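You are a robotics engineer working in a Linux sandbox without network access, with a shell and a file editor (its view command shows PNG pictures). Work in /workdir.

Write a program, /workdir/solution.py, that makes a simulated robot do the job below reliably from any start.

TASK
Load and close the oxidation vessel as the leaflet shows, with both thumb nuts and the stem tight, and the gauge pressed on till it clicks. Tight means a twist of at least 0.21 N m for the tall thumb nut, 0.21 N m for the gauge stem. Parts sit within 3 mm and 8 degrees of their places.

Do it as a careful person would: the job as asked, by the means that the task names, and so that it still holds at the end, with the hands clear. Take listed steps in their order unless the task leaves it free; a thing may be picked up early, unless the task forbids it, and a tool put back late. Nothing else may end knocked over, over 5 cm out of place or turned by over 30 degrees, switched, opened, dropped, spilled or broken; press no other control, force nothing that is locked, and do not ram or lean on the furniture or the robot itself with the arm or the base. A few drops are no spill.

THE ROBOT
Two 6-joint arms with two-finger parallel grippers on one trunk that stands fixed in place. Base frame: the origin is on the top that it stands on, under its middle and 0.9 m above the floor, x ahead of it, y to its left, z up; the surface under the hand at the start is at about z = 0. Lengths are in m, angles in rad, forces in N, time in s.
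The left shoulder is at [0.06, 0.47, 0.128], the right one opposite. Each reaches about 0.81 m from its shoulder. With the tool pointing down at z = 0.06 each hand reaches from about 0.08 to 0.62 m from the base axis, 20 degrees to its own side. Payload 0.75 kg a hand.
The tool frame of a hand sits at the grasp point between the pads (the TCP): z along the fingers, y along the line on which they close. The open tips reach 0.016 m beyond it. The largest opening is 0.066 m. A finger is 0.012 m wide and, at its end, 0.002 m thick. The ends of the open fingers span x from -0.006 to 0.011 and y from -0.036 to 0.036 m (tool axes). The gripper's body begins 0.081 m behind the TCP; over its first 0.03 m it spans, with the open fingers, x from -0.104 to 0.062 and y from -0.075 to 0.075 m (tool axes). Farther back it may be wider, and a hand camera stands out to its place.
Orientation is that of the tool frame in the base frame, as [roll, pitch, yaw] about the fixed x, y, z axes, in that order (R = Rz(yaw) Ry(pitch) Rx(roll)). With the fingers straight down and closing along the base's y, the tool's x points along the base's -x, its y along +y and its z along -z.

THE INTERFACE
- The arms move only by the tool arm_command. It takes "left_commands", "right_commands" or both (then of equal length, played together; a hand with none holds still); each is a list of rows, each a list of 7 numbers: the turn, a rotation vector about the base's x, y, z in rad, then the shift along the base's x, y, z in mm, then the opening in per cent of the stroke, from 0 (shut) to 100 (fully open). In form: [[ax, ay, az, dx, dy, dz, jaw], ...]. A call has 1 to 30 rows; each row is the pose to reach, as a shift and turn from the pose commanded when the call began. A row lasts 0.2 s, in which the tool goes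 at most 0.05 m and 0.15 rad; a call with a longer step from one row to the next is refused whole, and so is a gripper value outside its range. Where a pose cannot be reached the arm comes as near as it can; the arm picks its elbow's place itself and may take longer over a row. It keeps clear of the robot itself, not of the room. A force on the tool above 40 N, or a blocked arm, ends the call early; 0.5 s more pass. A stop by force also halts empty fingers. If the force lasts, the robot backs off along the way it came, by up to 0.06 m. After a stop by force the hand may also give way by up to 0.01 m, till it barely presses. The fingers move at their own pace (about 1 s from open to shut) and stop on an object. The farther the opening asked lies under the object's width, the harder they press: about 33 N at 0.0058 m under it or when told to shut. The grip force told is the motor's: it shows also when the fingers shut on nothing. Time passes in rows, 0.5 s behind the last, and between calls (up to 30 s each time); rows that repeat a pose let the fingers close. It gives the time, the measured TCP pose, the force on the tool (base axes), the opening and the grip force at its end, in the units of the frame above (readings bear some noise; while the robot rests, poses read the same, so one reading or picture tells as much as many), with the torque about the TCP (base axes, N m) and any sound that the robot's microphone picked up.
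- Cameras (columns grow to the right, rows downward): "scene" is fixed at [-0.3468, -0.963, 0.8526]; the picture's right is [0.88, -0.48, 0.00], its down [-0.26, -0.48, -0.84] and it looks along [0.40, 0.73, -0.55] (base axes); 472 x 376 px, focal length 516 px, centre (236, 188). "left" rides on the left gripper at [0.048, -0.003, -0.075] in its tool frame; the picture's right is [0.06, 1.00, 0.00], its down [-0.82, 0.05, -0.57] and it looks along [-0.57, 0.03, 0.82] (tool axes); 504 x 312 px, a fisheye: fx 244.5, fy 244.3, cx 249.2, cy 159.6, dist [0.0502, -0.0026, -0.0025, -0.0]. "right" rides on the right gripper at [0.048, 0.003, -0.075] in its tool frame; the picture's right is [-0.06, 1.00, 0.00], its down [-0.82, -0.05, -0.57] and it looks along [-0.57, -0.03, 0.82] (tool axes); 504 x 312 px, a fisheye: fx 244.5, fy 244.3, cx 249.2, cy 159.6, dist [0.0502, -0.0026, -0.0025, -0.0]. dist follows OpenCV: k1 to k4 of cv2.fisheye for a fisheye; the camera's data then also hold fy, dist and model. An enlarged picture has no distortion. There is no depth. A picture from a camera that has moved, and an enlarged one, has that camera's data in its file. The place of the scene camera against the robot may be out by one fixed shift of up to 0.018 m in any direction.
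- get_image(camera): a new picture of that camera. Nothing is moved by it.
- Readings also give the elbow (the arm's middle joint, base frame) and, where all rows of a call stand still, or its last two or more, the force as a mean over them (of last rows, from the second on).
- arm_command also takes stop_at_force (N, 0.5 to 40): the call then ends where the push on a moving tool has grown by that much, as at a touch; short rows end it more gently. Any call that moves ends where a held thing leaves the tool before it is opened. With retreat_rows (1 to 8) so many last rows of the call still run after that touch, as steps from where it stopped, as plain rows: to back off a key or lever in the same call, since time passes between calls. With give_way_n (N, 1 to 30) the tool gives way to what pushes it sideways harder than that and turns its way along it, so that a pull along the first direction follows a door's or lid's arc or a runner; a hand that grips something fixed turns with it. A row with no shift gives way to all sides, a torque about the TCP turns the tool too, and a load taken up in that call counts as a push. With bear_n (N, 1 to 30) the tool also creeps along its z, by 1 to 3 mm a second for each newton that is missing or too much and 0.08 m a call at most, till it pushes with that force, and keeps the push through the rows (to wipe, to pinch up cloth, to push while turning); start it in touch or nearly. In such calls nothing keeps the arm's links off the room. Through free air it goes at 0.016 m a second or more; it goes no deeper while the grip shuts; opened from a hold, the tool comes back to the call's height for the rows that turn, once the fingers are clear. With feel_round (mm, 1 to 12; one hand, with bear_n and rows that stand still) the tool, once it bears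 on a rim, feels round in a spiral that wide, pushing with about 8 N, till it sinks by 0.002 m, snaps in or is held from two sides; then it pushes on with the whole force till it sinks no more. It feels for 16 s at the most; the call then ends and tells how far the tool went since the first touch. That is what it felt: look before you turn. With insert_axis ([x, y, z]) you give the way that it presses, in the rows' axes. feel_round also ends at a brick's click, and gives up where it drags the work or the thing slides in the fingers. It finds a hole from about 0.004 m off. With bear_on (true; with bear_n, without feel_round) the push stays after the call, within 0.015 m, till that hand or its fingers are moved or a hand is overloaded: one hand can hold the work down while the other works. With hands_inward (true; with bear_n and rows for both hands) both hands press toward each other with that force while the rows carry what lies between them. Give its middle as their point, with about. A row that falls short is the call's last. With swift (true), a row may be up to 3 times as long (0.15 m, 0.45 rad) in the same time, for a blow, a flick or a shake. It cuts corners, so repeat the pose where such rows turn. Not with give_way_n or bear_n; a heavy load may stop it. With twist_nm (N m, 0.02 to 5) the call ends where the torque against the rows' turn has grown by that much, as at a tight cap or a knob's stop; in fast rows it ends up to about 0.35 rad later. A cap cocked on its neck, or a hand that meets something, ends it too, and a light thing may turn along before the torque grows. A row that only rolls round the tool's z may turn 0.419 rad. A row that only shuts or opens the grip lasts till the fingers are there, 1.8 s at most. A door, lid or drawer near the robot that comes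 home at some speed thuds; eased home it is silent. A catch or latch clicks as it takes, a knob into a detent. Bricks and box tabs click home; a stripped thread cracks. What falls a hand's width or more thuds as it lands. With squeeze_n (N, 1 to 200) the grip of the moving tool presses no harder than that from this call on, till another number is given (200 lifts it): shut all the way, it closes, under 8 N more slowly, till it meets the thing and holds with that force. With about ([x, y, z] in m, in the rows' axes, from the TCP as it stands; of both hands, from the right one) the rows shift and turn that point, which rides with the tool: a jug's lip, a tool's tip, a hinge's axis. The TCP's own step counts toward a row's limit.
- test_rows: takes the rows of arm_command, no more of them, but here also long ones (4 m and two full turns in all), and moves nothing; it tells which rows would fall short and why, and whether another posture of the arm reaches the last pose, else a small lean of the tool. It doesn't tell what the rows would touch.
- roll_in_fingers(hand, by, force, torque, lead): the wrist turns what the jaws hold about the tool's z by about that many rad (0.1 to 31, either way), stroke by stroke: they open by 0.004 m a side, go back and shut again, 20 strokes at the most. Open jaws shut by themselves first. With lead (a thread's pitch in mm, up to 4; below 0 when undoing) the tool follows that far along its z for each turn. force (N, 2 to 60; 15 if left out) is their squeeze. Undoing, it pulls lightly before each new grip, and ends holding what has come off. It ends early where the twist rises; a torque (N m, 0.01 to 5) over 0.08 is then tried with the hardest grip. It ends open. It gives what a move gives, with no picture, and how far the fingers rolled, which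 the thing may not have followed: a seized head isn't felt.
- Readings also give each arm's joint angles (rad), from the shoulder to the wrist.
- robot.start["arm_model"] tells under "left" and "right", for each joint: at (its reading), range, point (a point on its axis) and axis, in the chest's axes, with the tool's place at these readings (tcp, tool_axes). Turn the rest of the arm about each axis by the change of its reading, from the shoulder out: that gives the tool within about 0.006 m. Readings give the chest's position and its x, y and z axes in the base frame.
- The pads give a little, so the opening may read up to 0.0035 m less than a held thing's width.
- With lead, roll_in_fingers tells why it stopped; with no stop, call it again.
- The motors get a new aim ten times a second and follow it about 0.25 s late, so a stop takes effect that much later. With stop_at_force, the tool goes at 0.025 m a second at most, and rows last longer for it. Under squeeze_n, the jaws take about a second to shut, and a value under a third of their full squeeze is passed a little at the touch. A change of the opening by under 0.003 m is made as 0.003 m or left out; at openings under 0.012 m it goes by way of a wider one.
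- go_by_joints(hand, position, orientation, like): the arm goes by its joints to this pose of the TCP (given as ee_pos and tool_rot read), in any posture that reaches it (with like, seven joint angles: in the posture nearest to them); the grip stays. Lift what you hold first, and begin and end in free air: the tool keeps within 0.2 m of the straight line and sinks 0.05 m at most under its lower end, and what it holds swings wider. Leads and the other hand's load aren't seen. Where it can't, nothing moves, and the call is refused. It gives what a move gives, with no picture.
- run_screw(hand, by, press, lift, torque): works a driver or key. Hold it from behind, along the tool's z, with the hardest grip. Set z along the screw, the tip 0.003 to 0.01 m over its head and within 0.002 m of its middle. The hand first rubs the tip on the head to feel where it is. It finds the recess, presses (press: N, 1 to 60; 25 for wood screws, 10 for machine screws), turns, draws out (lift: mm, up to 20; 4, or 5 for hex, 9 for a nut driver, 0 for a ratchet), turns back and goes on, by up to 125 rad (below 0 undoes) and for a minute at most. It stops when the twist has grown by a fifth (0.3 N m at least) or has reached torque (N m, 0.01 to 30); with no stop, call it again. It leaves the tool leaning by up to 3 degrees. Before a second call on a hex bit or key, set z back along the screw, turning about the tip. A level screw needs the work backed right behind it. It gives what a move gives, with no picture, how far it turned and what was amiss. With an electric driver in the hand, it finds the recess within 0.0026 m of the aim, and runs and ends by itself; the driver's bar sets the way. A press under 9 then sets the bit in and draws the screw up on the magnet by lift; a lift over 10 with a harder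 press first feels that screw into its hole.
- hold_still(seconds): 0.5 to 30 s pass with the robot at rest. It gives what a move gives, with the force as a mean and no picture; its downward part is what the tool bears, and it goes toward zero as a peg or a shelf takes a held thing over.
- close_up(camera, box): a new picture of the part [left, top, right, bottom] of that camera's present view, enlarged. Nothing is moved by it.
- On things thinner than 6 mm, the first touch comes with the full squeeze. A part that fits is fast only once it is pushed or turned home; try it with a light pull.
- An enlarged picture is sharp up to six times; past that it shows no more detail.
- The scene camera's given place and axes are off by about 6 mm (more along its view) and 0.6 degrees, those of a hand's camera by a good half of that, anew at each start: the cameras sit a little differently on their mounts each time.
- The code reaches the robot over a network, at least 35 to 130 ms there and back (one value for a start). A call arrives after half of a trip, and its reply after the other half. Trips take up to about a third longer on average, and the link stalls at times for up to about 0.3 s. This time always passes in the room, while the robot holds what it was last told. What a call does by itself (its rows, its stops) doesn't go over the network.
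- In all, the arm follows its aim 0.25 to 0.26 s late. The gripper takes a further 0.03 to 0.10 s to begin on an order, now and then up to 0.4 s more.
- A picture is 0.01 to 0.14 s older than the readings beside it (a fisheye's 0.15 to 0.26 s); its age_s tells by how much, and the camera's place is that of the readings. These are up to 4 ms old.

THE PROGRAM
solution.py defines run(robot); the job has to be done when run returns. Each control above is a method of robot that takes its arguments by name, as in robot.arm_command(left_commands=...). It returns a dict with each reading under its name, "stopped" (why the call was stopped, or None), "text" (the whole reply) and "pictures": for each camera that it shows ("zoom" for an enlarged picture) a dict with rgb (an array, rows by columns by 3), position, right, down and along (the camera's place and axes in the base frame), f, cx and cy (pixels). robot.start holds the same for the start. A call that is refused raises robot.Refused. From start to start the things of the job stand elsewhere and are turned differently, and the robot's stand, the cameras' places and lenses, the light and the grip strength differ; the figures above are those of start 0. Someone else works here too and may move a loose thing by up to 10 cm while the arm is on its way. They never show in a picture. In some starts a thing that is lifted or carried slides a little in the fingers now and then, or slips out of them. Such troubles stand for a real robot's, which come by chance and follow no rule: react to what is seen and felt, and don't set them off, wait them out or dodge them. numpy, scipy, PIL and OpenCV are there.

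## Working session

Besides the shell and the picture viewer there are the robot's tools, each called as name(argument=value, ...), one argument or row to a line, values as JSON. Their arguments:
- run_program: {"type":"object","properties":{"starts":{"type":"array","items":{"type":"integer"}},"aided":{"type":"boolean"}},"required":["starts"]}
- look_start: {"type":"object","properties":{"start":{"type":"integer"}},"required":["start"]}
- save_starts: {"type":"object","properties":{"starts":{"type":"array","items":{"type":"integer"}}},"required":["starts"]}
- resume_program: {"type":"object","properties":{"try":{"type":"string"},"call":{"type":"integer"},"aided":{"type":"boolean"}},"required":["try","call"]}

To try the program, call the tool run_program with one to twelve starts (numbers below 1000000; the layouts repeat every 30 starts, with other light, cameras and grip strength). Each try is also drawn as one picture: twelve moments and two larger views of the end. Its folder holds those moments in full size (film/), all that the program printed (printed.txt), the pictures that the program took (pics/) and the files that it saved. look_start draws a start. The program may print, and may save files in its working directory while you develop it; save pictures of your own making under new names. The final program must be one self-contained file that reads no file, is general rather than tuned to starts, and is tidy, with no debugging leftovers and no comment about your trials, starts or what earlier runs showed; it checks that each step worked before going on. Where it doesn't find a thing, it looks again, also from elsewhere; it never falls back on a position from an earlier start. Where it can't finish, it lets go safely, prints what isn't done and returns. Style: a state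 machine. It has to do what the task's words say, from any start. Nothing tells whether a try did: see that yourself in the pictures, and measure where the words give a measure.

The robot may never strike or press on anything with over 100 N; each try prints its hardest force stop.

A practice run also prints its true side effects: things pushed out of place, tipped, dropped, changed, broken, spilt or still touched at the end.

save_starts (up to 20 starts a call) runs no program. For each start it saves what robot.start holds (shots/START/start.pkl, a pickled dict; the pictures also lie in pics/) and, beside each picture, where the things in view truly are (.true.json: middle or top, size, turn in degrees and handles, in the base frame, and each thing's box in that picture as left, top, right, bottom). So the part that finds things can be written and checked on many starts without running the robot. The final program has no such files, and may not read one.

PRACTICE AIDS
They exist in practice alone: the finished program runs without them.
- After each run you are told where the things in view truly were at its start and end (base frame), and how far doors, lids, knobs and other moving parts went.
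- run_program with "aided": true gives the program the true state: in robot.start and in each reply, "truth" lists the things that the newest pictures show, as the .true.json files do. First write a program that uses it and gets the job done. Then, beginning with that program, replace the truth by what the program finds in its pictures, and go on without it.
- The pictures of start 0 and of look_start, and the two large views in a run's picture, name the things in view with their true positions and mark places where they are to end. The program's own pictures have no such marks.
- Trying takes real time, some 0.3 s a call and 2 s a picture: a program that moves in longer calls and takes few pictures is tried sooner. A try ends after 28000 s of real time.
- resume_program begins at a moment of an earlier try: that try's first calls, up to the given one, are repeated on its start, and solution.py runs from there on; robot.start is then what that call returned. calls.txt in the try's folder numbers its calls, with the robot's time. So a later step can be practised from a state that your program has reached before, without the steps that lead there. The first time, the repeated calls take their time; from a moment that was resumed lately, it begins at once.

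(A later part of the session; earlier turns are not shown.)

run_program(
  starts=[102,103,104,105,106,107,108,109,110,111,112,113],
  aided=true,
)

```text
start 102: the program ran to its end; ended at 1449 s after 772 calls; force stops 0; side effects: none; picture: runs/041_start102/film.png
truly, at the start (base frame, m): glass liner middle [0.234, 0.091, 0.042], turned 171.0 degrees; copper coil middle [0.487, 0.279, 0.037], turned -178.0 degrees; white liner cover middle [0.386, 0.034, 0.009], turned -170.0 degrees; hold-down spring middle [0.373, 0.19, 0.008], turned -20.0 degrees; black seal ring middle [0.095, 0.289, 0.018], turned -62.0 degrees; steel vessel head middle [0.372, -0.126, 0.025], turned -158.0 degrees; steel washer middle [0.128, 0.227, 0.017], turned -62.0 degrees; steel washer middle [0.151, 0.183, 0.017], turned -62.0 degrees; copper gasket middle [0.124, -0.199, 0.017], turned -112.0 degrees; tall thumb nut middle [0.16, 0.055, 0.012], turned 148.0 degrees; tall thumb nut middle [0.177, -0.018, 0.014], turned 158.0 degrees; gauge stem middle [0.328, 0.105, 0.012], turned -38.0 degrees; pressure gauge middle [0.39, -0.26, 0.02], turned -125.0 degrees; rib board middle [0.123, 0.236, 0.008], turned -62.0 degrees; peg board middle [0.129, -0.187, 0.011], turned -112.0 degrees; leaflet middle [0.591, -0.135, 0.133], turned -97.0 degrees
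truly, at the end (base frame, m): glass liner middle [0.29, 0.019, 0.062], turned 54.0 degrees; copper coil middle [0.289, 0.02, 0.061], turned 155.0 degrees; white liner cover middle [0.29, 0.02, 0.11], turned 75.0 degrees; hold-down spring middle [0.289, 0.02, 0.118], turned -167.0 degrees; black seal ring middle [0.289, 0.019, 0.09], turned 88.0 degrees; steel vessel head middle [0.29, 0.02, 0.117], turned 90.0 degrees; steel washer middle [0.29, 0.082, 0.101], turned -17.0 degrees; steel washer middle [0.29, -0.042, 0.101], turned -153.0 degrees; tall thumb nut middle [0.29, 0.082, 0.122], turned 116.0 degrees; tall thumb nut middle [0.29, -0.042, 0.122], turned -99.0 degrees; gauge stem middle [0.29, 0.02, 0.164], turned 141.0 degrees; pressure gauge middle [0.29, 0.02, 0.204], turned -170.0 degrees; steel ball pot middle [0.307, -0.602, 0.016], turned -78.0 degrees; black ball cup middle [0.2, -0.6, 0.006], turned -90.0 degrees; bronze thrust disc middle [0.2, -0.7, 0.005], turned -90.0 degrees; rib board middle [0.123, 0.236, 0.008], turned -62.0 degrees
reach: the head is not where it was
The vessel is loaded and closed.

start 103: the program ran to its end; ended at 1334 s after 719 calls; force stops 0; side effects: none; picture: runs/041_start103/film.png
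truly, at the start (base frame, m): glass liner middle [0.335, 0.248, 0.042], turned 68.0 degrees; copper coil middle [0.393, 0.095, 0.037], turned 149.0 degrees; white liner cover middle [0.345, -0.104, 0.009], turned 39.0 degrees; hold-down spring middle [0.016, 0.223, 0.008], turned 126.0 degrees; black seal ring middle [0.161, 0.316, 0.018], turned -61.0 degrees; steel vessel head middle [0.362, -0.272, 0.025], turned -85.0 degrees; steel washer middle [0.196, 0.255, 0.017], turned -61.0 degrees; steel washer middle [0.22, 0.211, 0.017], turned -61.0 degrees; copper gasket middle [0.145, -0.162, 0.017], turned -90.0 degrees; tall thumb nut middle [0.246, -0.047, 0.012], turned 42.0 degrees; tall thumb nut middle [0.313, 0.122, 0.014], turned -71.0 degrees; gauge stem middle [0.142, 0.018, 0.012], turned 172.0 degrees; pressure gauge middle [0.137, -0.3, 0.02], turned -71.0 degrees; leaflet middle [0.536, 0.038, 0.133], turned -90.0 degrees; peg board middle [0.145, -0.15, 0.011], turned -90.0 degrees; rib board middle [0.191, 0.264, 0.008], turned -61.0 degrees
truly, at the end (base frame, m): glass liner middle [0.24, 0.07, 0.062], turned 145.0 degrees; copper coil middle [0.24, 0.069, 0.061], turned 148.0 degrees; white liner cover middle [0.241, 0.07, 0.11], turned 12.0 degrees; black seal ring middle [0.239, 0.07, 0.09], turned -58.0 degrees; steel vessel head middle [0.24, 0.069, 0.117], turned 90.0 degrees; steel washer middle [0.239, 0.132, 0.101], turned -159.0 degrees; steel washer middle [0.24, 0.008, 0.101], turned 141.0 degrees; copper gasket middle [0.241, 0.069, 0.133], turned 167.0 degrees; tall thumb nut middle [0.24, 0.008, 0.122], turned -148.0 degrees; tall thumb nut middle [0.24, 0.132, 0.122], turned -147.0 degrees; gauge stem middle [0.24, 0.069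, 0.164], turned 142.0 degrees; pressure gauge middle [0.24, 0.069, 0.203], turned -160.0 degrees; steel ball pot middle [0.257, -0.552, 0.016], turned -78.0 degrees; black ball cup middle [0.15, -0.55, 0.006], turned -90.0 degrees; leaflet middle [0.499, -0.7, 0.133], turned -90.0 degrees; rib board middle [0.19, 0.265, 0.008], turned -61.0 degrees
reach: the spring is not where it was
check: the ring is not home
The vessel is loaded and closed.

start 104: the program ran to its end; ended at 1340 s after 722 calls; force stops 0; side effects: none; picture: runs/041_start104/film.png
truly, at the start (base frame, m): glass liner middle [0.609, 0.181, 0.042], turned -3.0 degrees; copper coil middle [0.136, 0.297, 0.037], turned 163.0 degrees; hold-down spring middle [0.491, -0.044, 0.008], turned 1.0 degrees; black seal ring middle [0.361, 0.19, 0.018], turned -128.0 degrees; steel vessel head middle [0.408, -0.188, 0.025], turned -104.0 degrees; steel washer middle [0.318, 0.135, 0.017], turned -128.0 degrees; steel washer middle [0.287, 0.096, 0.017], turned -128.0 degrees; copper gasket middle [0.157, -0.226, 0.017], turned -97.0 degrees; tall thumb nut middle [0.498, -0.286, 0.012], turned -87.0 degrees; tall thumb nut middle [0.434, -0.03, 0.014], turned -77.0 degrees; gauge stem middle [0.291, -0.104, 0.012], turned 99.0 degrees; pressure gauge middle [0.179, -0.157, 0.028], turned -9.0 degrees; rib board middle [0.324, 0.143, 0.008], turned -128.0 degrees; peg board middle [0.159, -0.215, 0.011], turned -97.0 degrees; leaflet middle [0.635, -0.085, 0.133], turned -91.0 degrees
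truly, at the end (base frame, m): glass liner middle [0.34, -0.03, 0.062], turned 30.0 degrees; copper coil middle [0.339, -0.03, 0.061], turned 53.0 degrees; black seal ring middle [0.339, -0.03, 0.09], turned 116.0 degrees; steel vessel head middle [0.34, -0.031, 0.117], turned 89.0 degrees; steel washer middle [0.34, -0.092, 0.101], turned 166.0 degrees; steel washer middle [0.34, 0.031, 0.101], turned 163.0 degrees; copper gasket middle [0.34, -0.031, 0.133], turned 24.0 degrees; tall thumb nut middle [0.34, 0.032, 0.122], turned -136.0 degrees; tall thumb nut middle [0.34, -0.092, 0.122], turned -96.0 degrees; gauge stem middle [0.34, -0.031, 0.164], turned -13.0 degrees; pressure gauge middle [0.34, -0.031, 0.203], turned -113.0 degrees; steel ball pot middle [0.357, -0.652, 0.016], turned -78.0 degrees; black ball cup middle [0.25, -0.65, 0.006], turned -90.0 degrees; computer mouse middle [0.08, 0.628, 0.019], turned -95.0 degrees; bronze thrust disc middle [0.25, -0.75, 0.005], turned -90.0 degrees; peg board middle [0.159, -0.215, 0.011], turned -97.0 degrees
insert: the washer does not go in
The vessel is loaded and closed.

start 105: the program ran to its end; ended at 1606 s after 832 calls; force stops 0; side effects: none; picture: runs/041_start105/film.png
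truly, at the start (base frame, m): glass liner middle [0.54, 0.235, 0.042], turned 69.0 degrees; copper coil middle [0.211, 0.447, 0.037], turned -146.0 degrees; white liner cover middle [0.382, 0.357, 0.009], turned 137.0 degrees; hold-down spring middle [0.396, 0.107, 0.008], turned -173.0 degrees; black seal ring middle [0.262, 0.321, 0.018], turned -83.0 degrees; steel vessel head middle [0.331, -0.202, 0.025], turned -93.0 degrees; steel washer middle [0.271, 0.252, 0.017], turned -83.0 degrees; steel washer middle [0.277, 0.202, 0.017], turned -83.0 degrees; copper gasket middle [0.154, -0.151, 0.017], turned -113.0 degrees; tall thumb nut middle [0.172, -0.093, 0.02], turned -16.0 degrees; tall thumb nut middle [0.332, -0.071, 0.014], turned 95.0 degrees; gauge stem middle [0.424, -0.177, 0.012], turned 74.0 degrees; pressure gauge middle [0.473, -0.009, 0.02], turned 176.0 degrees; rib board middle [0.269, 0.262, 0.008], turned -83.0 degrees; steel ball pot middle [0.357, -0.552, 0.016], turned -78.0 degrees; black ball cup middle [0.25, -0.55, 0.006], turned -90.0 degrees
truly, at the end (base frame, m): glass liner middle [0.34, 0.069, 0.062], turned 69.0 degrees; copper coil middle [0.34, 0.069, 0.061], turned -147.0 degrees; white liner cover middle [0.339, 0.069, 0.11], turned -133.0 degrees; hold-down spring middle [0.34, 0.068, 0.118], turned -174.0 degrees; black seal ring middle [0.34, 0.069, 0.09], turned 101.0 degrees; steel vessel head middle [0.34, 0.069, 0.117], turned -90.0 degrees; steel washer middle [0.34, 0.132, 0.101], turned 157.0 degrees; steel washer middle [0.34, 0.007, 0.101], turned -158.0 degrees; tall thumb nut middle [0.34, 0.008, 0.122], turned -162.0 degrees; tall thumb nut middle [0.34, 0.132, 0.122], turned 134.0 degrees; gauge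 stem middle [0.34, 0.069, 0.164], turned 168.0 degrees; pressure gauge middle [0.34, 0.069, 0.203], turned 175.0 degrees; steel ball pot middle [0.357, -0.552, 0.016], turned -78.0 degrees; black ball cup middle [0.25, -0.55, 0.006], turned -90.0 degrees; bronze thrust disc middle [0.25, -0.65, 0.005], turned -90.0 degrees; rib board middle [0.269, 0.264, 0.008], turned -83.0 degrees
check: the ring is not home
reach: the nut is not where it was
The vessel is loaded and closed.

start 106: the program ran to its end; ended at 1402 s after 791 calls; force stops 0; side effects: none; picture: runs/041_start106/film.png
truly, at the start (base frame, m): glass liner middle [0.359, 0.121, 0.042], turned 174.0 degrees; copper coil middle [0.23, 0.238, 0.037], turned 85.0 degrees; white liner cover middle [0.348, 0.017, 0.009], turned 133.0 degrees; hold-down spring middle [0.219, -0.035, 0.008], turned 55.0 degrees; black seal ring middle [0.116, 0.145, 0.018], turned -93.0 degrees; steel vessel head middle [0.306, -0.263, 0.025], turned 87.0 degrees; steel washer middle [0.112, 0.075, 0.017], turned -93.0 degrees; steel washer middle [0.109, 0.025, 0.017], turned -93.0 degrees; copper gasket middle [0.191, -0.253, 0.017], turned -92.0 degrees; tall thumb nut middle [0.413, -0.074, 0.012], turned -84.0 degrees; tall thumb nut middle [0.174, -0.328, 0.02], turned -32.0 degrees; gauge stem middle [0.259, -0.411, 0.012], turned 156.0 degrees; pressure gauge middle [0.1, -0.223, 0.02], turned 30.0 degrees; leaflet middle [0.575, -0.055, 0.133], turned -83.0 degrees; peg board middle [0.191, -0.241, 0.011], turned -92.0 degrees; rib board middle [0.113, 0.085, 0.008], turned -93.0 degrees
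truly, at the end (base frame, m): glass liner middle [0.29, -0.03, 0.062], turned -112.0 degrees; copper coil middle [0.29, -0.031, 0.061], turned 172.0 degrees; white liner cover middle [0.29, -0.03, 0.11], turned -135.0 degrees; hold-down spring middle [0.29, -0.029, 0.118], turned 54.0 degrees; black seal ring middle [0.29, -0.03, 0.09], turned 104.0 degrees; steel vessel head middle [0.29, -0.031, 0.117], turned 90.0 degrees; steel washer middle [0.291, -0.092, 0.101], turned -119.0 degrees; copper gasket middle [0.29, -0.031, 0.133], turned 102.0 degrees; tall thumb nut middle [0.29, 0.032, 0.122], turned -125.0 degrees; tall thumb nut middle [0.29, -0.092, 0.122], turned -65.0 degrees; gauge stem middle [0.29, -0.031, 0.164], turned -40.0 degrees; pressure gauge middle [0.29, -0.031, 0.203], turned 149.0 degrees; steel ball pot middle [0.307, -0.652, 0.016], turned -78.0 degrees; black ball cup middle [0.2, -0.65, 0.006], turned -90.0 degrees; peg board middle [0.191, -0.241, 0.011], turned -92.0 degrees; bronze thrust disc middle [0.2, -0.75, 0.005], turned -90.0 degrees
reach: the liner is not where it was
check: the ring is not home
The vessel is loaded and closed.

start 107: the program ran to its end; ended at 1428 s after 768 calls; force stops 0; side effects: none; picture: runs/041_start107/film.png
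truly, at the start (base frame, m): glass liner middle [0.357, 0.342, 0.042], turned 122.0 degrees; copper coil middle [0.212, 0.037, 0.037], turned -5.0 degrees; white liner cover middle [0.379, 0.134, 0.009], turned 145.0 degrees; hold-down spring middle [0.45, 0.152, 0.008], turned 33.0 degrees; black seal ring middle [0.246, 0.288, 0.018], turned -126.0 degrees; steel vessel head middle [0.337, -0.304, 0.025], turned -121.0 degrees; steel washer middle [0.205, 0.232, 0.017], turned -126.0 degrees; steel washer middle [0.176, 0.191, 0.017], turned -126.0 degrees; copper gasket middle [0.189, -0.201, 0.017], turned -84.0 degrees; tall thumb nut middle [0.074, -0.13, 0.012], turned 162.0 degrees; tall thumb nut middle [0.076, -0.299, 0.014], turned 65.0 degrees; gauge stem middle [0.337, -0.054, 0.012], turned 163.0 degrees; pressure gauge middle [0.278, -0.083, 0.02], turned 79.0 degrees; leaflet middle [0.571, -0.133, 0.133], turned -96.0 degrees; rib board middle [0.211, 0.24, 0.008], turned -126.0 degrees; peg board middle [0.188, -0.189, 0.011], turned -84.0 degrees
truly, at the end (base frame, m): glass liner middle [0.291, 0.019, 0.062], turned 0.0 degrees; copper coil middle [0.291, 0.019, 0.061], turned -96.0 degrees; white liner cover middle [0.291, 0.019, 0.11], turned 83.0 degrees; black seal ring middle [0.291, 0.02, 0.09], turned 97.0 degrees; steel vessel head middle [0.291, 0.02, 0.117], turned 90.0 degrees; steel washer middle [0.291, 0.082, 0.101], turned 174.0 degrees; steel washer middle [0.29, -0.042, 0.101], turned -172.0 degrees; tall thumb nut middle [0.29, -0.042, 0.122], turned -164.0 degrees; tall thumb nut middle [0.29, 0.082, 0.122], turned -154.0 degrees; gauge stem middle [0.291, 0.02, 0.164], turned 142.0 degrees; pressure gauge middle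 [0.291, 0.02, 0.203], turned 5.0 degrees; steel ball pot middle [0.307, -0.602, 0.016], turned -78.0 degrees; black ball cup middle [0.2, -0.6, 0.006], turned -90.0 degrees; rib board middle [0.211, 0.24, 0.008], turned -126.0 degrees; bronze thrust disc middle [0.2, -0.7, 0.005], turned -90.0 degrees; leaflet middle [0.549, -0.75, 0.133], turned -90.0 degrees
check: the ring is not home
The vessel is loaded and closed.

start 108: the program ran to its end; ended at 1373 s after 738 calls; force stops 0; side effects: none; picture: runs/041_start108/film.png
truly, at the start (base frame, m): glass liner middle [0.323, 0.198, 0.042], turned 58.0 degrees; copper coil middle [0.375, 0.352, 0.037], turned -168.0 degrees; white liner cover middle [0.398, 0.161, 0.009], turned -2.0 degrees; hold-down spring middle [0.186, 0.163, 0.008], turned -103.0 degrees; black seal ring middle [0.22, 0.446, 0.018], turned -101.0 degrees; steel vessel head middle [0.353, -0.063, 0.025], turned -39.0 degrees; steel washer middle [0.207, 0.377, 0.017], turned -101.0 degrees; steel washer middle [0.198, 0.328, 0.017], turned -101.0 degrees; copper gasket middle [0.205, -0.055, 0.017], turned -86.0 degrees; tall thumb nut middle [0.293, -0.108, 0.012], turned -149.0 degrees; tall thumb nut middle [0.392, 0.051, 0.012], turned -11.0 degrees; gauge stem middle [0.086, 0.059, 0.012], turned 117.0 degrees; pressure gauge middle [0.154, -0.246, 0.02], turned 84.0 degrees; rib board middle [0.209, 0.387, 0.008], turned -101.0 degrees; steel ball pot middle [0.307, -0.502, 0.016], turned -78.0 degrees; black ball cup middle [0.2, -0.5, 0.006], turned -90.0 degrees
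truly, at the end (base frame, m): glass liner middle [0.29, 0.121, 0.062], turned 57.0 degrees; copper coil middle [0.29, 0.122, 0.061], turned -87.0 degrees; white liner cover middle [0.29, 0.12, 0.11], turned -2.0 degrees; hold-down spring middle [0.29, 0.12, 0.118], turned -107.0 degrees; black seal ring middle [0.289, 0.121, 0.09], turned -96.0 degrees; steel vessel head middle [0.29, 0.12, 0.117], turned -90.0 degrees; steel washer middle [0.29, 0.182, 0.101], turned -10.0 degrees; steel washer middle [0.29, 0.059, 0.101], turned -172.0 degrees; copper gasket middle [0.29, 0.121, 0.133], turned -11.0 degrees; tall thumb nut middle [0.29, 0.058, 0.122], turned 76.0 degrees; tall thumb nut middle [0.29, 0.182, 0.122], turned -140.0 degrees; gauge stem middle [0.29, 0.12, 0.164], turned -39.0 degrees; pressure gauge middle [0.29, 0.12, 0.203], turned 34.0 degrees; steel ball pot middle [0.307, -0.502, 0.016], turned -78.0 degrees; black ball cup middle [0.2, -0.5, 0.006], turned -90.0 degrees; rib board middle [0.209, 0.387, 0.008], turned -101.0 degrees
check: the ring is not home
insert: the gauge does not go in
The vessel is loaded and closed.

start 109: the program ran to its end; ended at 1328 s after 748 calls; force stops 0; side effects: none; picture: runs/041_start109/film.png
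truly, at the start (base frame, m): glass liner middle [0.056, 0.31, 0.042], turned 33.0 degrees; copper coil middle [0.374, 0.498, 0.037], turned -2.0 degrees; white liner cover middle [0.255, 0.311, 0.009], turned 162.0 degrees; hold-down spring middle [0.319, 0.341, 0.008], turned 142.0 degrees; black seal ring middle [0.256, 0.538, 0.018], turned -102.0 degrees; steel vessel head middle [0.356, -0.01, 0.025], turned -126.0 degrees; steel washer middle [0.242, 0.47, 0.017], turned -102.0 degrees; steel washer middle [0.231, 0.421, 0.017], turned -102.0 degrees; copper gasket middle [0.154, 0.091, 0.017], turned -61.0 degrees; tall thumb nut middle [0.319, 0.135, 0.012], turned 48.0 degrees; tall thumb nut middle [0.392, 0.153, 0.014], turned 165.0 degrees; gauge stem middle [0.409, 0.248, 0.012], turned -62.0 degrees; pressure gauge middle [0.108, -0.064, 0.02], turned 144.0 degrees; rib board middle [0.244, 0.479, 0.008], turned -102.0 degrees; steel ball pot middle [0.307, -0.402, 0.016], turned -78.0 degrees; bronze thrust disc middle [0.2, -0.5, 0.005], turned -90.0 degrees
truly, at the end (base frame, m): glass liner middle [0.29, 0.22, 0.062], turned 34.0 degrees; copper coil middle [0.289, 0.22, 0.061], turned 115.0 degrees; white liner cover middle [0.289, 0.22, 0.11], turned 161.0 degrees; hold-down spring middle [0.289, 0.219, 0.118], turned 141.0 degrees; black seal ring middle [0.29, 0.22, 0.09], turned -71.0 degrees; steel vessel head middle [0.29, 0.22, 0.117], turned 90.0 degrees; steel washer middle [0.29, 0.159, 0.101], turned -178.0 degrees; steel washer middle [0.291, 0.282, 0.101], turned -178.0 degrees; copper gasket middle [0.289, 0.221, 0.133], turned 148.0 degrees; tall thumb nut middle [0.29, 0.158, 0.122], turned 24.0 degrees; tall thumb nut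 middle [0.29, 0.282, 0.122], turned -131.0 degrees; gauge stem middle [0.29, 0.22, 0.164], turned 164.0 degrees; pressure gauge middle [0.29, 0.22, 0.203], turned 143.0 degrees; steel ball pot middle [0.307, -0.402, 0.016], turned -78.0 degrees; rib board middle [0.244, 0.479, 0.008], turned -102.0 degrees; bronze thrust disc middle [0.2, -0.5, 0.005], turned -90.0 degrees
check: the ring is not home
insert: the gasket does not go in
screw: the stem is not in the hand
The vessel is loaded and closed.

start 110: the program ran to its end; ended at 1702 s after 938 calls; force stops 0; side effects: none; picture: runs/041_start110/film.png
truly, at the start (base frame, m): glass liner middle [0.253, 0.3, 0.042], turned 155.0 degrees; copper coil middle [0.426, -0.019, 0.037], turned 133.0 degrees; white liner cover middle [0.514, 0.078, 0.009], turned -141.0 degrees; hold-down spring middle [0.065, 0.168, 0.008], turned 178.0 degrees; black seal ring middle [0.22, 0.215, 0.018], turned -90.0 degrees; steel vessel head middle [0.423, -0.342, 0.025], turned 93.0 degrees; steel washer middle [0.221, 0.145, 0.017], turned -90.0 degrees; steel washer middle [0.221, 0.095, 0.017], turned -90.0 degrees; copper gasket middle [0.259, -0.308, 0.017], turned -89.0 degrees; tall thumb nut middle [0.246, -0.082, 0.012], turned -68.0 degrees; tall thumb nut middle [0.16, -0.327, 0.014], turned 169.0 degrees; gauge stem middle [0.342, -0.18, 0.012], turned -73.0 degrees; pressure gauge middle [0.157, -0.231, 0.02], turned -25.0 degrees; rib board middle [0.22, 0.155, 0.008], turned -90.0 degrees; leaflet middle [0.59, -0.218, 0.133], turned -87.0 degrees; peg board middle [0.259, -0.296, 0.011], turned -89.0 degrees
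truly, at the end (base frame, m): glass liner middle [0.341, -0.029, 0.062], turned -113.0 degrees; copper coil middle [0.341, -0.029, 0.061], turned 146.0 degrees; hold-down spring middle [0.34, -0.029, 0.118], turned 107.0 degrees; black seal ring middle [0.341, -0.03, 0.09], turned 112.0 degrees; steel vessel head middle [0.341, -0.03, 0.117], turned -90.0 degrees; steel washer middle [0.341, 0.032, 0.101], turned -11.0 degrees; steel washer middle [0.34, -0.092, 0.101], turned -4.0 degrees; tall thumb nut middle [0.34, -0.092, 0.122], turned -83.0 degrees; tall thumb nut middle [0.34, 0.032, 0.122], turned -113.0 degrees; gauge stem middle [0.341, -0.03, 0.164], turned -162.0 degrees; pressure gauge middle [0.341, -0.03, 0.204], turned -134.0 degrees; steel ball pot middle [0.357, -0.652, 0.016], turned -78.0 degrees; peg board middle [0.259, -0.296, 0.011], turned -89.0 degrees; black ball cup middle [0.25, -0.65, 0.006], turned -90.0 degrees; computer mouse middle [0.08, 0.628, 0.019], turned -95.0 degrees; bronze thrust disc middle [0.25, -0.75, 0.005], turned -90.0 degrees
lift: the spring is not in the hand
check: the ring is not home
reach: the fingers do not get round the nut
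reach: the fingers do not get round the nut
reach: the fingers do not get round the nut
lift: the nut is not in the hand
check: the nut is not on its seat
The vessel is loaded and closed.

start 111: the program ran to its end; ended at 1523 s after 831 calls; force stops 0; side effects: none; picture: runs/041_start111/film.png
truly, at the start (base frame, m): glass liner middle [0.007, 0.097, 0.042], turned -63.0 degrees; copper coil middle [0.514, 0.293, 0.037], turned 156.0 degrees; white liner cover middle [0.419, 0.128, 0.009], turned -129.0 degrees; hold-down spring middle [0.121, 0.358, 0.008], turned 171.0 degrees; black seal ring middle [0.278, 0.258, 0.018], turned -84.0 degrees; steel vessel head middle [0.309, -0.339, 0.025], turned -72.0 degrees; steel washer middle [0.285, 0.188, 0.017], turned -84.0 degrees; steel washer middle [0.29, 0.138, 0.017], turned -84.0 degrees; copper gasket middle [0.111, -0.199, 0.017], turned -82.0 degrees; tall thumb nut middle [0.365, 0.059, 0.012], turned 106.0 degrees; tall thumb nut middle [0.356, -0.111, 0.014], turned -105.0 degrees; gauge stem middle [0.245, -0.041, 0.012], turned -1.0 degrees; pressure gauge middle [0.169, -0.346, 0.02], turned -177.0 degrees; rib board middle [0.284, 0.198, 0.008], turned -84.0 degrees; peg board middle [0.109, -0.187, 0.011], turned -82.0 degrees; leaflet middle [0.589, -0.167, 0.133], turned -100.0 degrees
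truly, at the end (base frame, m): copper coil middle [0.289, 0.02, 0.061], turned -115.0 degrees; white liner cover middle [0.29, 0.02, 0.11], turned -159.0 degrees; hold-down spring middle [0.29, 0.02, 0.118], turned -33.0 degrees; black seal ring middle [0.291, 0.019, 0.09], turned 97.0 degrees; steel vessel head middle [0.291, 0.02, 0.117], turned 90.0 degrees; steel washer middle [0.29, 0.082, 0.101], turned 150.0 degrees; steel washer middle [0.29, -0.042, 0.101], turned -27.0 degrees; tall thumb nut middle [0.29, 0.082, 0.122], turned 134.0 degrees; tall thumb nut middle [0.29, -0.042, 0.122], turned -166.0 degrees; gauge stem middle [0.291, 0.02, 0.164], turned -144.0 degrees; pressure gauge middle [0.291, 0.02, 0.203], turned -25.0 degrees; steel ball pot middle [0.307, -0.602, 0.016], turned -78.0 degrees; black ball cup middle [0.2, -0.6, 0.006], turned -90.0 degrees; bronze thrust disc middle [0.2, -0.7, 0.005], turned -90.0 degrees; rib board middle [0.284, 0.199, 0.008], turned -84.0 degrees; leaflet middle [0.549, -0.75, 0.133], turned -90.0 degrees
check: the washer is not on its seat
reach: the nut is not where it was
insert: the gasket does not go in
The vessel is loaded and closed.

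start 112: the program ran to its end; ended at 1306 s after 707 calls; force stops 0; side effects: none; picture: runs/041_start112/film.png
truly, at the start (base frame, m): glass liner middle [0.215, 0.177, 0.042], turned -14.0 degrees; copper coil middle [0.35, 0.207, 0.037], turned 171.0 degrees; white liner cover middle [0.467, 0.221, 0.009], turned -100.0 degrees; hold-down spring middle [0.405, 0.376, 0.008], turned 15.0 degrees; black seal ring middle [0.106, 0.256, 0.018], turned -92.0 degrees; steel vessel head middle [0.272, -0.1, 0.025], turned 143.0 degrees; steel washer middle [0.104, 0.186, 0.017], turned -92.0 degrees; steel washer middle [0.102, 0.136, 0.017], turned -92.0 degrees; copper gasket middle [0.106, -0.188, 0.017], turned -110.0 degrees; tall thumb nut middle [0.121, -0.242, 0.016], turned -30.0 degrees; tall thumb nut middle [0.099, -0.007, 0.012], turned 0.0 degrees; gauge stem middle [0.292, 0.021, 0.012], turned 62.0 degrees; pressure gauge middle [0.038, -0.271, 0.02], turned -176.0 degrees; leaflet middle [0.525, -0.075, 0.133], turned -86.0 degrees; rib board middle [0.104, 0.196, 0.008], turned -92.0 degrees; peg board middle [0.11, -0.176, 0.011], turned -110.0 degrees
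truly, at the end (base frame, m): glass liner middle [0.24, 0.069, 0.062], turned 0.0 degrees; copper coil middle [0.24, 0.069, 0.061], turned -97.0 degrees; white liner cover middle [0.239, 0.07, 0.11], turned -8.0 degrees; black seal ring middle [0.241, 0.069, 0.09], turned -63.0 degrees; steel vessel head middle [0.239, 0.07, 0.117], turned 90.0 degrees; steel washer middle [0.24, 0.132, 0.101], turned 162.0 degrees; steel washer middle [0.24, 0.008, 0.101], turned -167.0 degrees; copper gasket middle [0.239, 0.07, 0.133], turned -20.0 degrees; tall thumb nut middle [0.24, 0.008, 0.122], turned -142.0 degrees; tall thumb nut middle [0.24, 0.132, 0.122], turned -155.0 degrees; gauge stem middle [0.239, 0.07, 0.164], turned 97.0 degrees; pressure gauge middle [0.239, 0.07, 0.203], turned -100.0 degrees; steel ball pot middle [0.257, -0.552, 0.016], turned -78.0 degrees; black ball cup middle [0.15, -0.55, 0.006], turned -90.0 degrees; bronze thrust disc middle [0.15, -0.65, 0.005], turned -90.0 degrees; leaflet middle [0.499, -0.7, 0.133], turned -90.0 degrees
check: the ring is not home
reach: the fingers do not get round the ring
The vessel is loaded and closed.

start 113: the program ran to its end; ended at 432 s after 229 calls; force stops 0; side effects: none; picture: runs/041_start113/film.png
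truly, at the start (base frame, m): glass liner middle [0.412, 0.205, 0.042], turned -156.0 degrees; copper coil middle [0.104, 0.327, 0.037], turned 171.0 degrees; white liner cover middle [0.291, 0.464, 0.009], turned 61.0 degrees; hold-down spring middle [0.498, 0.273, 0.008], turned -47.0 degrees; black seal ring middle [0.245, 0.34, 0.018], turned -90.0 degrees; steel vessel head middle [0.393, 0.004, 0.025], turned -131.0 degrees; steel washer middle [0.245, 0.27, 0.017], turned -90.0 degrees; steel washer middle [0.245, 0.22, 0.017], turned -90.0 degrees; copper gasket middle [0.173, -0.091, 0.017], turned -69.0 degrees; tall thumb nut middle [0.248, 0.083, 0.012], turned 73.0 degrees; tall thumb nut middle [0.126, 0.088, 0.014], turned 166.0 degrees; gauge stem middle [0.449, -0.143, 0.012], turned -133.0 degrees; pressure gauge middle [0.371, -0.196, 0.02], turned 105.0 degrees; peg board middle [0.169, -0.08, 0.011], turned -69.0 degrees; rib board middle [0.245, 0.28, 0.008], turned -90.0 degrees; leaflet middle [0.675, 0.009, 0.133], turned -76.0 degrees
truly, at the end (base frame, m): glass liner middle [0.339, 0.07, 0.062], turned -64.0 degrees; copper coil middle [0.338, 0.07, 0.061], turned 161.0 degrees; white liner cover middle [0.339, 0.07, 0.11], turned 63.0 degrees; hold-down spring middle [0.339, 0.07, 0.118], turned -41.0 degrees; black seal ring middle [0.338, 0.07, 0.09], turned 92.0 degrees; steel vessel head middle [0.393, 0.004, 0.025], turned -131.0 degrees; steel washer middle [0.245, 0.27, 0.017], turned -90.0 degrees; steel washer middle [0.245, 0.22, 0.017], turned -90.0 degrees; copper gasket middle [0.173, -0.091, 0.017], turned -69.0 degrees; tall thumb nut middle [0.248, 0.083, 0.012], turned 73.0 degrees; tall thumb nut middle [0.126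, 0.088, 0.014], turned 166.0 degrees; gauge stem middle [0.449, -0.143, 0.012], turned -133.0 degrees; pressure gauge middle [0.371, -0.196, 0.02], turned 105.0 degrees; steel ball pot middle [0.357, -0.552, 0.016], turned -78.0 degrees; black ball cup middle [0.25, -0.55, 0.006], turned -90.0 degrees; bronze thrust disc middle [0.25, -0.65, 0.005], turned -90.0 degrees
plan: no arm can take the head to its place
plan: no arm can take the head to its place
plan: no arm can take the head to its place
plan: no arm can take the head to its place
plan: no arm can take the head to its place
plan: no arm can take the head to its place
plan: no arm can take the head to its place
plan: no arm can take the head to its place
plan: no arm can take the head to its place
plan: no arm can take the head to its place
Not done: head, washer, washer, nut, nut, gasket, stem, gauge
```

```bash
cd /workdir; cat src/40_room.py; W=170 dev/lg 041_start113 0 999 "approach|_mix|big miss" | grep -i -E "head|vessel" | head -30; ls runs/041_start113/cp | tail -30 | head -8
```

```text
# -------------------------------------------------------------------- room

TRUNK = Shape(body(PLAIN, 0, 0, 55, 0, 55, 100, 0, 100),
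              *[body(PLAIN, 0, z, 32, z, 32, z + 60, 0, z + 60, at=(30 - 0.3 * z, 0)) for z in range(100, 600, 60)])
ARM_BASE = Shape(body(PLAIN, 0, 0, 102, 0, 102, 10, 95, 10, 95, 80, 80, 80, 80, 175, 0, 175))
BOARD_TOP = 0.008
RIB_LEVEL = 0.012
TALLEST_PART = 0.084
TALLEST = 0.275
SIGHT = 0.36


class Thing:
    """A shape and where it is believed to be."""

    def __init__(self, name, shape, pose=None, seated=False):
        self.name, self.shape, self.pose, self.seated = name, shape, pose, seated

    @property
    def middle(self):
        return self.pose.at(self.shape.middle)

    @property
    def skin(self):
        return self.pose.at(self.shape.skin())


class Board(Thing):
    """A flat board. Its shape is the pegs and ribs on it, each as place, radius, height and reach across."""

    def __init__(self, name, length, width, *posts):
        super().__init__(name, Shape(*[body(CLEAR, 0, 0, r, 0, r, z, 0, z, at=(x, y))
                                       for x, r, z, reach in posts for y in range(-reach, reach + 1, 7)]))
        self.half = np.array([length, width, 0]) * MM / 2

    def outside(self, points):
        return (abs(self.pose.local(points)) - self.half)[:, :2].max(1)


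class Room:
    """What the arms must keep clear of, and the search for poses and ways that do."""

    def __init__(self, arms):
        self.boards = [Board("rib board", 190, 76, (-60, 8, 15, 28), (10, 8, 15, 7), (60, 8, 15, 7)),
                       Board("peg board", 220, 60, (-90, 3.5, 21, 0), (-38, 3.5, 21, 0), (12, 8, 15, 7), (72, 12.5, 21, 0))]
        self.things = [Thing("trunk", TRUNK, Pose()), *self.boards]
        self.things += [Thing("arm base", ARM_BASE, Pose(arm.links.shoulder * [1, 1, 0])) for arm in arms]
        self.leaflet = None

    def beside_boards(self, points):
        return np.min([np.ones(len(points))] + [board.outside(points) for board in self.boards if board.pose], 0)

    def floor(self, points):
        """The height of the table or the board under each point."""
        return BOARD_TOP * (self.beside_boards(points) < 0.002)

    def distance(self, points, ignore=()):
        """How far each point is from all that stands on the table."""
        if self.leaflet is None:
            return points[:, 2] - TALLEST
        ahead, aside, _ = self.leaflet.local(points).T
        gap = np.max([ahead - 0.008, abs(aside) - 0.225, points[:, 2] - TALLEST], 0)
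        for thing in self.things:
            if thing.pose and thing not in ignore:
                near = np.linalg.norm(points - thing.middle, axis=1) < thing.shape.size + 0.08
                if near.any():
                    gap[near] = np.minimum(gap[near], thing.shape.distance(thing.pose.local(points[near])))
        return gap

    def clearance(self, arm, pose, opening, load=None, ignore=(), floor=None):
        """The narrowest gap round the arm. Its larger parts are given more room, its fingers may go low."""
        forearm = np.linspace(arm.links.elbow(arm.links.joints(pose)), pose.p - arm.links.hand * pose.axis, 8)
        fine = np.vstack(finger_points(opening, (15.5, 9, 2, -6, -16, -28, -42, -60)) + ([] if load is None else [load]))
        spare = np.r_[np.zeros(len(fine)), np.full(len(HAND_BODY), 0.006), np.full(len(forearm), 0.05)]
        points = np.vstack([pose.at(np.vstack([fine, HAND_BODY])), forearm])
        height = points[:, 2] - (self.floor(points) if floor is None else floor)
        height[:len(fine)] = 3 * height[:len(fine)] + 0.006
        return (np.minimum(self.distance(points, ignore), height) - spare).min()

    def way(self, arm, start, goal, load=None, ignore=()):
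        """The legs of a clear way from start to goal. Away from both it leads over any part, wherever that may be."""
        ends = [(end.p, self.clearance(arm, end, arm.opening, load, ignore) - 0.002) for end in (start, goal)]

        def clear(pose, margin):
            away = min(np.linalg.norm((pose.p - end)[:2]) for end, _ in ends) > 0.05
            return (self.clearance(arm, pose, arm.opening, load, ignore, TALLEST_PART if away else None)
                    > min(margin, *[gap + 10 * margin * np.linalg.norm(pose.p - end) for end, gap in ends]))

        ways = [[(start, goal, straight)] for straight in (True, False)]
        for height, pull in itertools.product(np.arange(0.08, 0.44, 0.035), (0, 0.04, 0.1)):
            a, b = (arm.nearest(end.moved(max(height - end.p[2], 0) * UP
                                          + pull * unit((arm.links.shoulder - end.p) * [1, 1, 0])))
                    for end in (start, goal))
            ways.append([(start, a, True), (a, b, False), (b, goal, True)])
        for margin, legs in itertools.product((0.03, 0.015, 0.005, 0.0), ways):
            poses = [pose for a, b, straight in legs for pose in arm.path(a, b, 0.02, 0.25, straight)]
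            if all(arm.reaches(pose, -0.07) for pose in poses) and all(clear(pose, margin) for pose in poses):
                log("way", margin, len(legs), legs[0][1].p[2]) if margin < 0.01 else None
                return [(a, b, straight) for a, b, straight in legs
                        if len(legs) == 1 or not straight or np.linalg.norm(b.p - a.p) > 1e-4]
        raise Trouble("there is no clear way for the %s arm" % arm.side)

    def go(self, arm, goal, load=None, ignore=(), speed=0.2, exact=False):
        last = arm.lead_in(goal) if exact else [goal]
        poses = [pose for a, b, straight in self.way(arm, arm.aimed, last[0], load, ignore)
                 for pose in arm.path(a, b, 0.2 * speed, 0.13, straight)]
        if not arm.follow(poses + last[1:], rest=1):
            raise Trouble("the %s arm was stopped: %s" % (arm.side, arm.reply["stopped"]))

    def outlooks(self, arm, point, distance):
        """Free poses from which the camera sees the point, each with the slant of that view."""
        sight = np.array([-np.sin(SIGHT), 0, np.cos(SIGHT)])
        for yaw, tilt, roll in itertools.product(np.arange(12) * np.pi / 6, (-0.6, -0.3, 0, 0.2, 0.4, 0.6, 0.85),
                                                 (0, -0.35, 0.35)):
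            R = hand_turn(yaw, tilt, roll)
            pose = Pose(point - R @ (arm.mount.p + distance * sight), R)
            if arm.reaches(pose, 0.08) and self.clearance(arm, pose, 0.066, floor=TALLEST_PART) > 0.02:
                yield pose, np.arccos(-(R @ sight)[2])

    def look_down(self, arm, point, distances):
        """Takes the camera to where it sees the point from above."""
        choices = [(slant + 0.1 * abs(arm.joints(pose) - arm.q).max() + 0.2 * k, pose)
                   for k, distance in enumerate(distances) for pose, slant in self.outlooks(arm, point, distance)]
        if not choices:
            raise Trouble("the %s camera cannot get over [%.2f, %.2f]" % (arm.side, *point[:2]))
        self.go(arm, min(choices, key=lambda choice: choice[0])[1])

    def park(self, arm):
        self.go(arm, Pose(arm.links.shoulder * [1, 1, 0] + [0.24, 0, 0.33], hand_turn(0, -0.2)))
[26 38] f001_VESSEL q 0.69 n 479 p [344.1 76.4 -2.6] d [0. 0. -0.1] lean 1.0
[26 38] f002_VESSEL q 0.64 n 375 p [337. 77.5 4. ] d [1.8 2.6 4. ] lean 0.5
[26 38] f003_VESSEL q 0.61 n 426 p [348.7 83.1 -10.3] d [13. 7.9 -10.3] lean 2.4
[26 38] f004_VESSEL q 0.58 n 489 p [341.6 75.1 2.7] d [2.4 4.9 2.7] lean 1.1
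[28 50] f005_VESSEL q 0.69 n 653 p [340.2 69.6 2.5] d [-0.4 0. 2.5] lean 0.8
[30 56] f006_VESSEL q 0.73 n 945 p [336.8 66. -2.6] d [-1.3 -1.8 -2.6] lean 0.5
[32 59] f007_VESSEL q 0.75 n 787 p [338.9 70.4 -1. ] d [-0. 0.9 -1. ] lean 0.3
[34 61] f008_VESSEL q 0.74 n 831 p [338.4 66.9 0.5] d [-1. -1.8 0.5] lean 0.4
[37 70] f009_VESSEL q 0.71 n 802 p [338.3 68.4 0.3] d [-0.2 0.2 0.3] lean 0.1
[39 73] f010_VESSEL q 0.72 n 878 p [339.1 69.8 2.2] d [0.8 1.5 2.2] lean 0.2
[42 81] f011_VESSEL q 0.62 n 638 p [342.7 68.6 3.1] d [3.3 0.6 3.1] lean 0.9
[44 88] f012_VESSEL q 0.64 n 857 p [335. 71. -2.1] d [-1.3 0.9 -2.2] lean 0.9
[46 90] f013_VESSEL q 0.62 n 771 p [339.2 69.3 -1.5] d [1.1 0.5 -1.5] lean 0.2
[48 94] f014_VESSEL q 0.61 n 923 p [340.1 71.1 -1.7] d [1.9 2.5 -1.8] lean 0.9
[51 103] f015_VESSEL q 0.64 n 882 p [339.4 65.2 -0.3] d [-0.2 -2. -0.3] lean 0.3
[53 106] f016_VESSEL q 0.64 n 755 p [338.9 66.9 -0.9] d [-0.2 -0.5 -0.9] lean 0.3
[53 106] located head 0.61 [0.39 0. 0.03] 0.0
[69 157] f029_VESSEL q 0.61 n 774 p [339.1 66.4 -0.3] d [0.1 -0.7 -0.3] lean 0.6
[71 160] f032_VESSEL q 0.61 n 789 p [339.2 66.4 -0.3] d [0.2 0. -0. ] lean 0.6
[73 162] f035_VESSEL q 0.60 n 871 p [338.9 66.4 -0.1] d [-0.3 0. 0.2] lean 0.7
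[75 165] f038_VESSEL q 0.55 n 863 p [339.5 66.9 0.3] d [0.5 0.2 0.4] lean 0.5
[79 169] f039_VESSEL q 0.51 n 962 p [339.7 66.7 -0.2] d [0.2 -0.2 -0.5] lean 0.5
[191 362] STATE plan head left
[191 362] TROUBLE plan no arm can take the head to its place [([0.393, 0.004, 0.025], 0, 0.0, -131.0)]
[191 362] STATE recover head left
[191 362] STATE find head left
[193 366] located head 0.59 [0.39 -0. 0.03] 0.0
[193 366] TRUTH find head [([0.393, 0.004, 0.025], 0, 0.0, -131.0)]
[193 366] STATE examine head left
[195 370] f132_HEAD q 0.76 n 370 p [391.7 0.8 -1.4] d [-0.6 0.9 -1.4] lean 0.3
0201_examine_head.pkl
0203_find_head.pkl
0203_plan_head.pkl
0203_recover_head.pkl
0205_examine_head.pkl
0207_find_head.pkl
0207_plan_head.pkl
0207_recover_head.pkl
```

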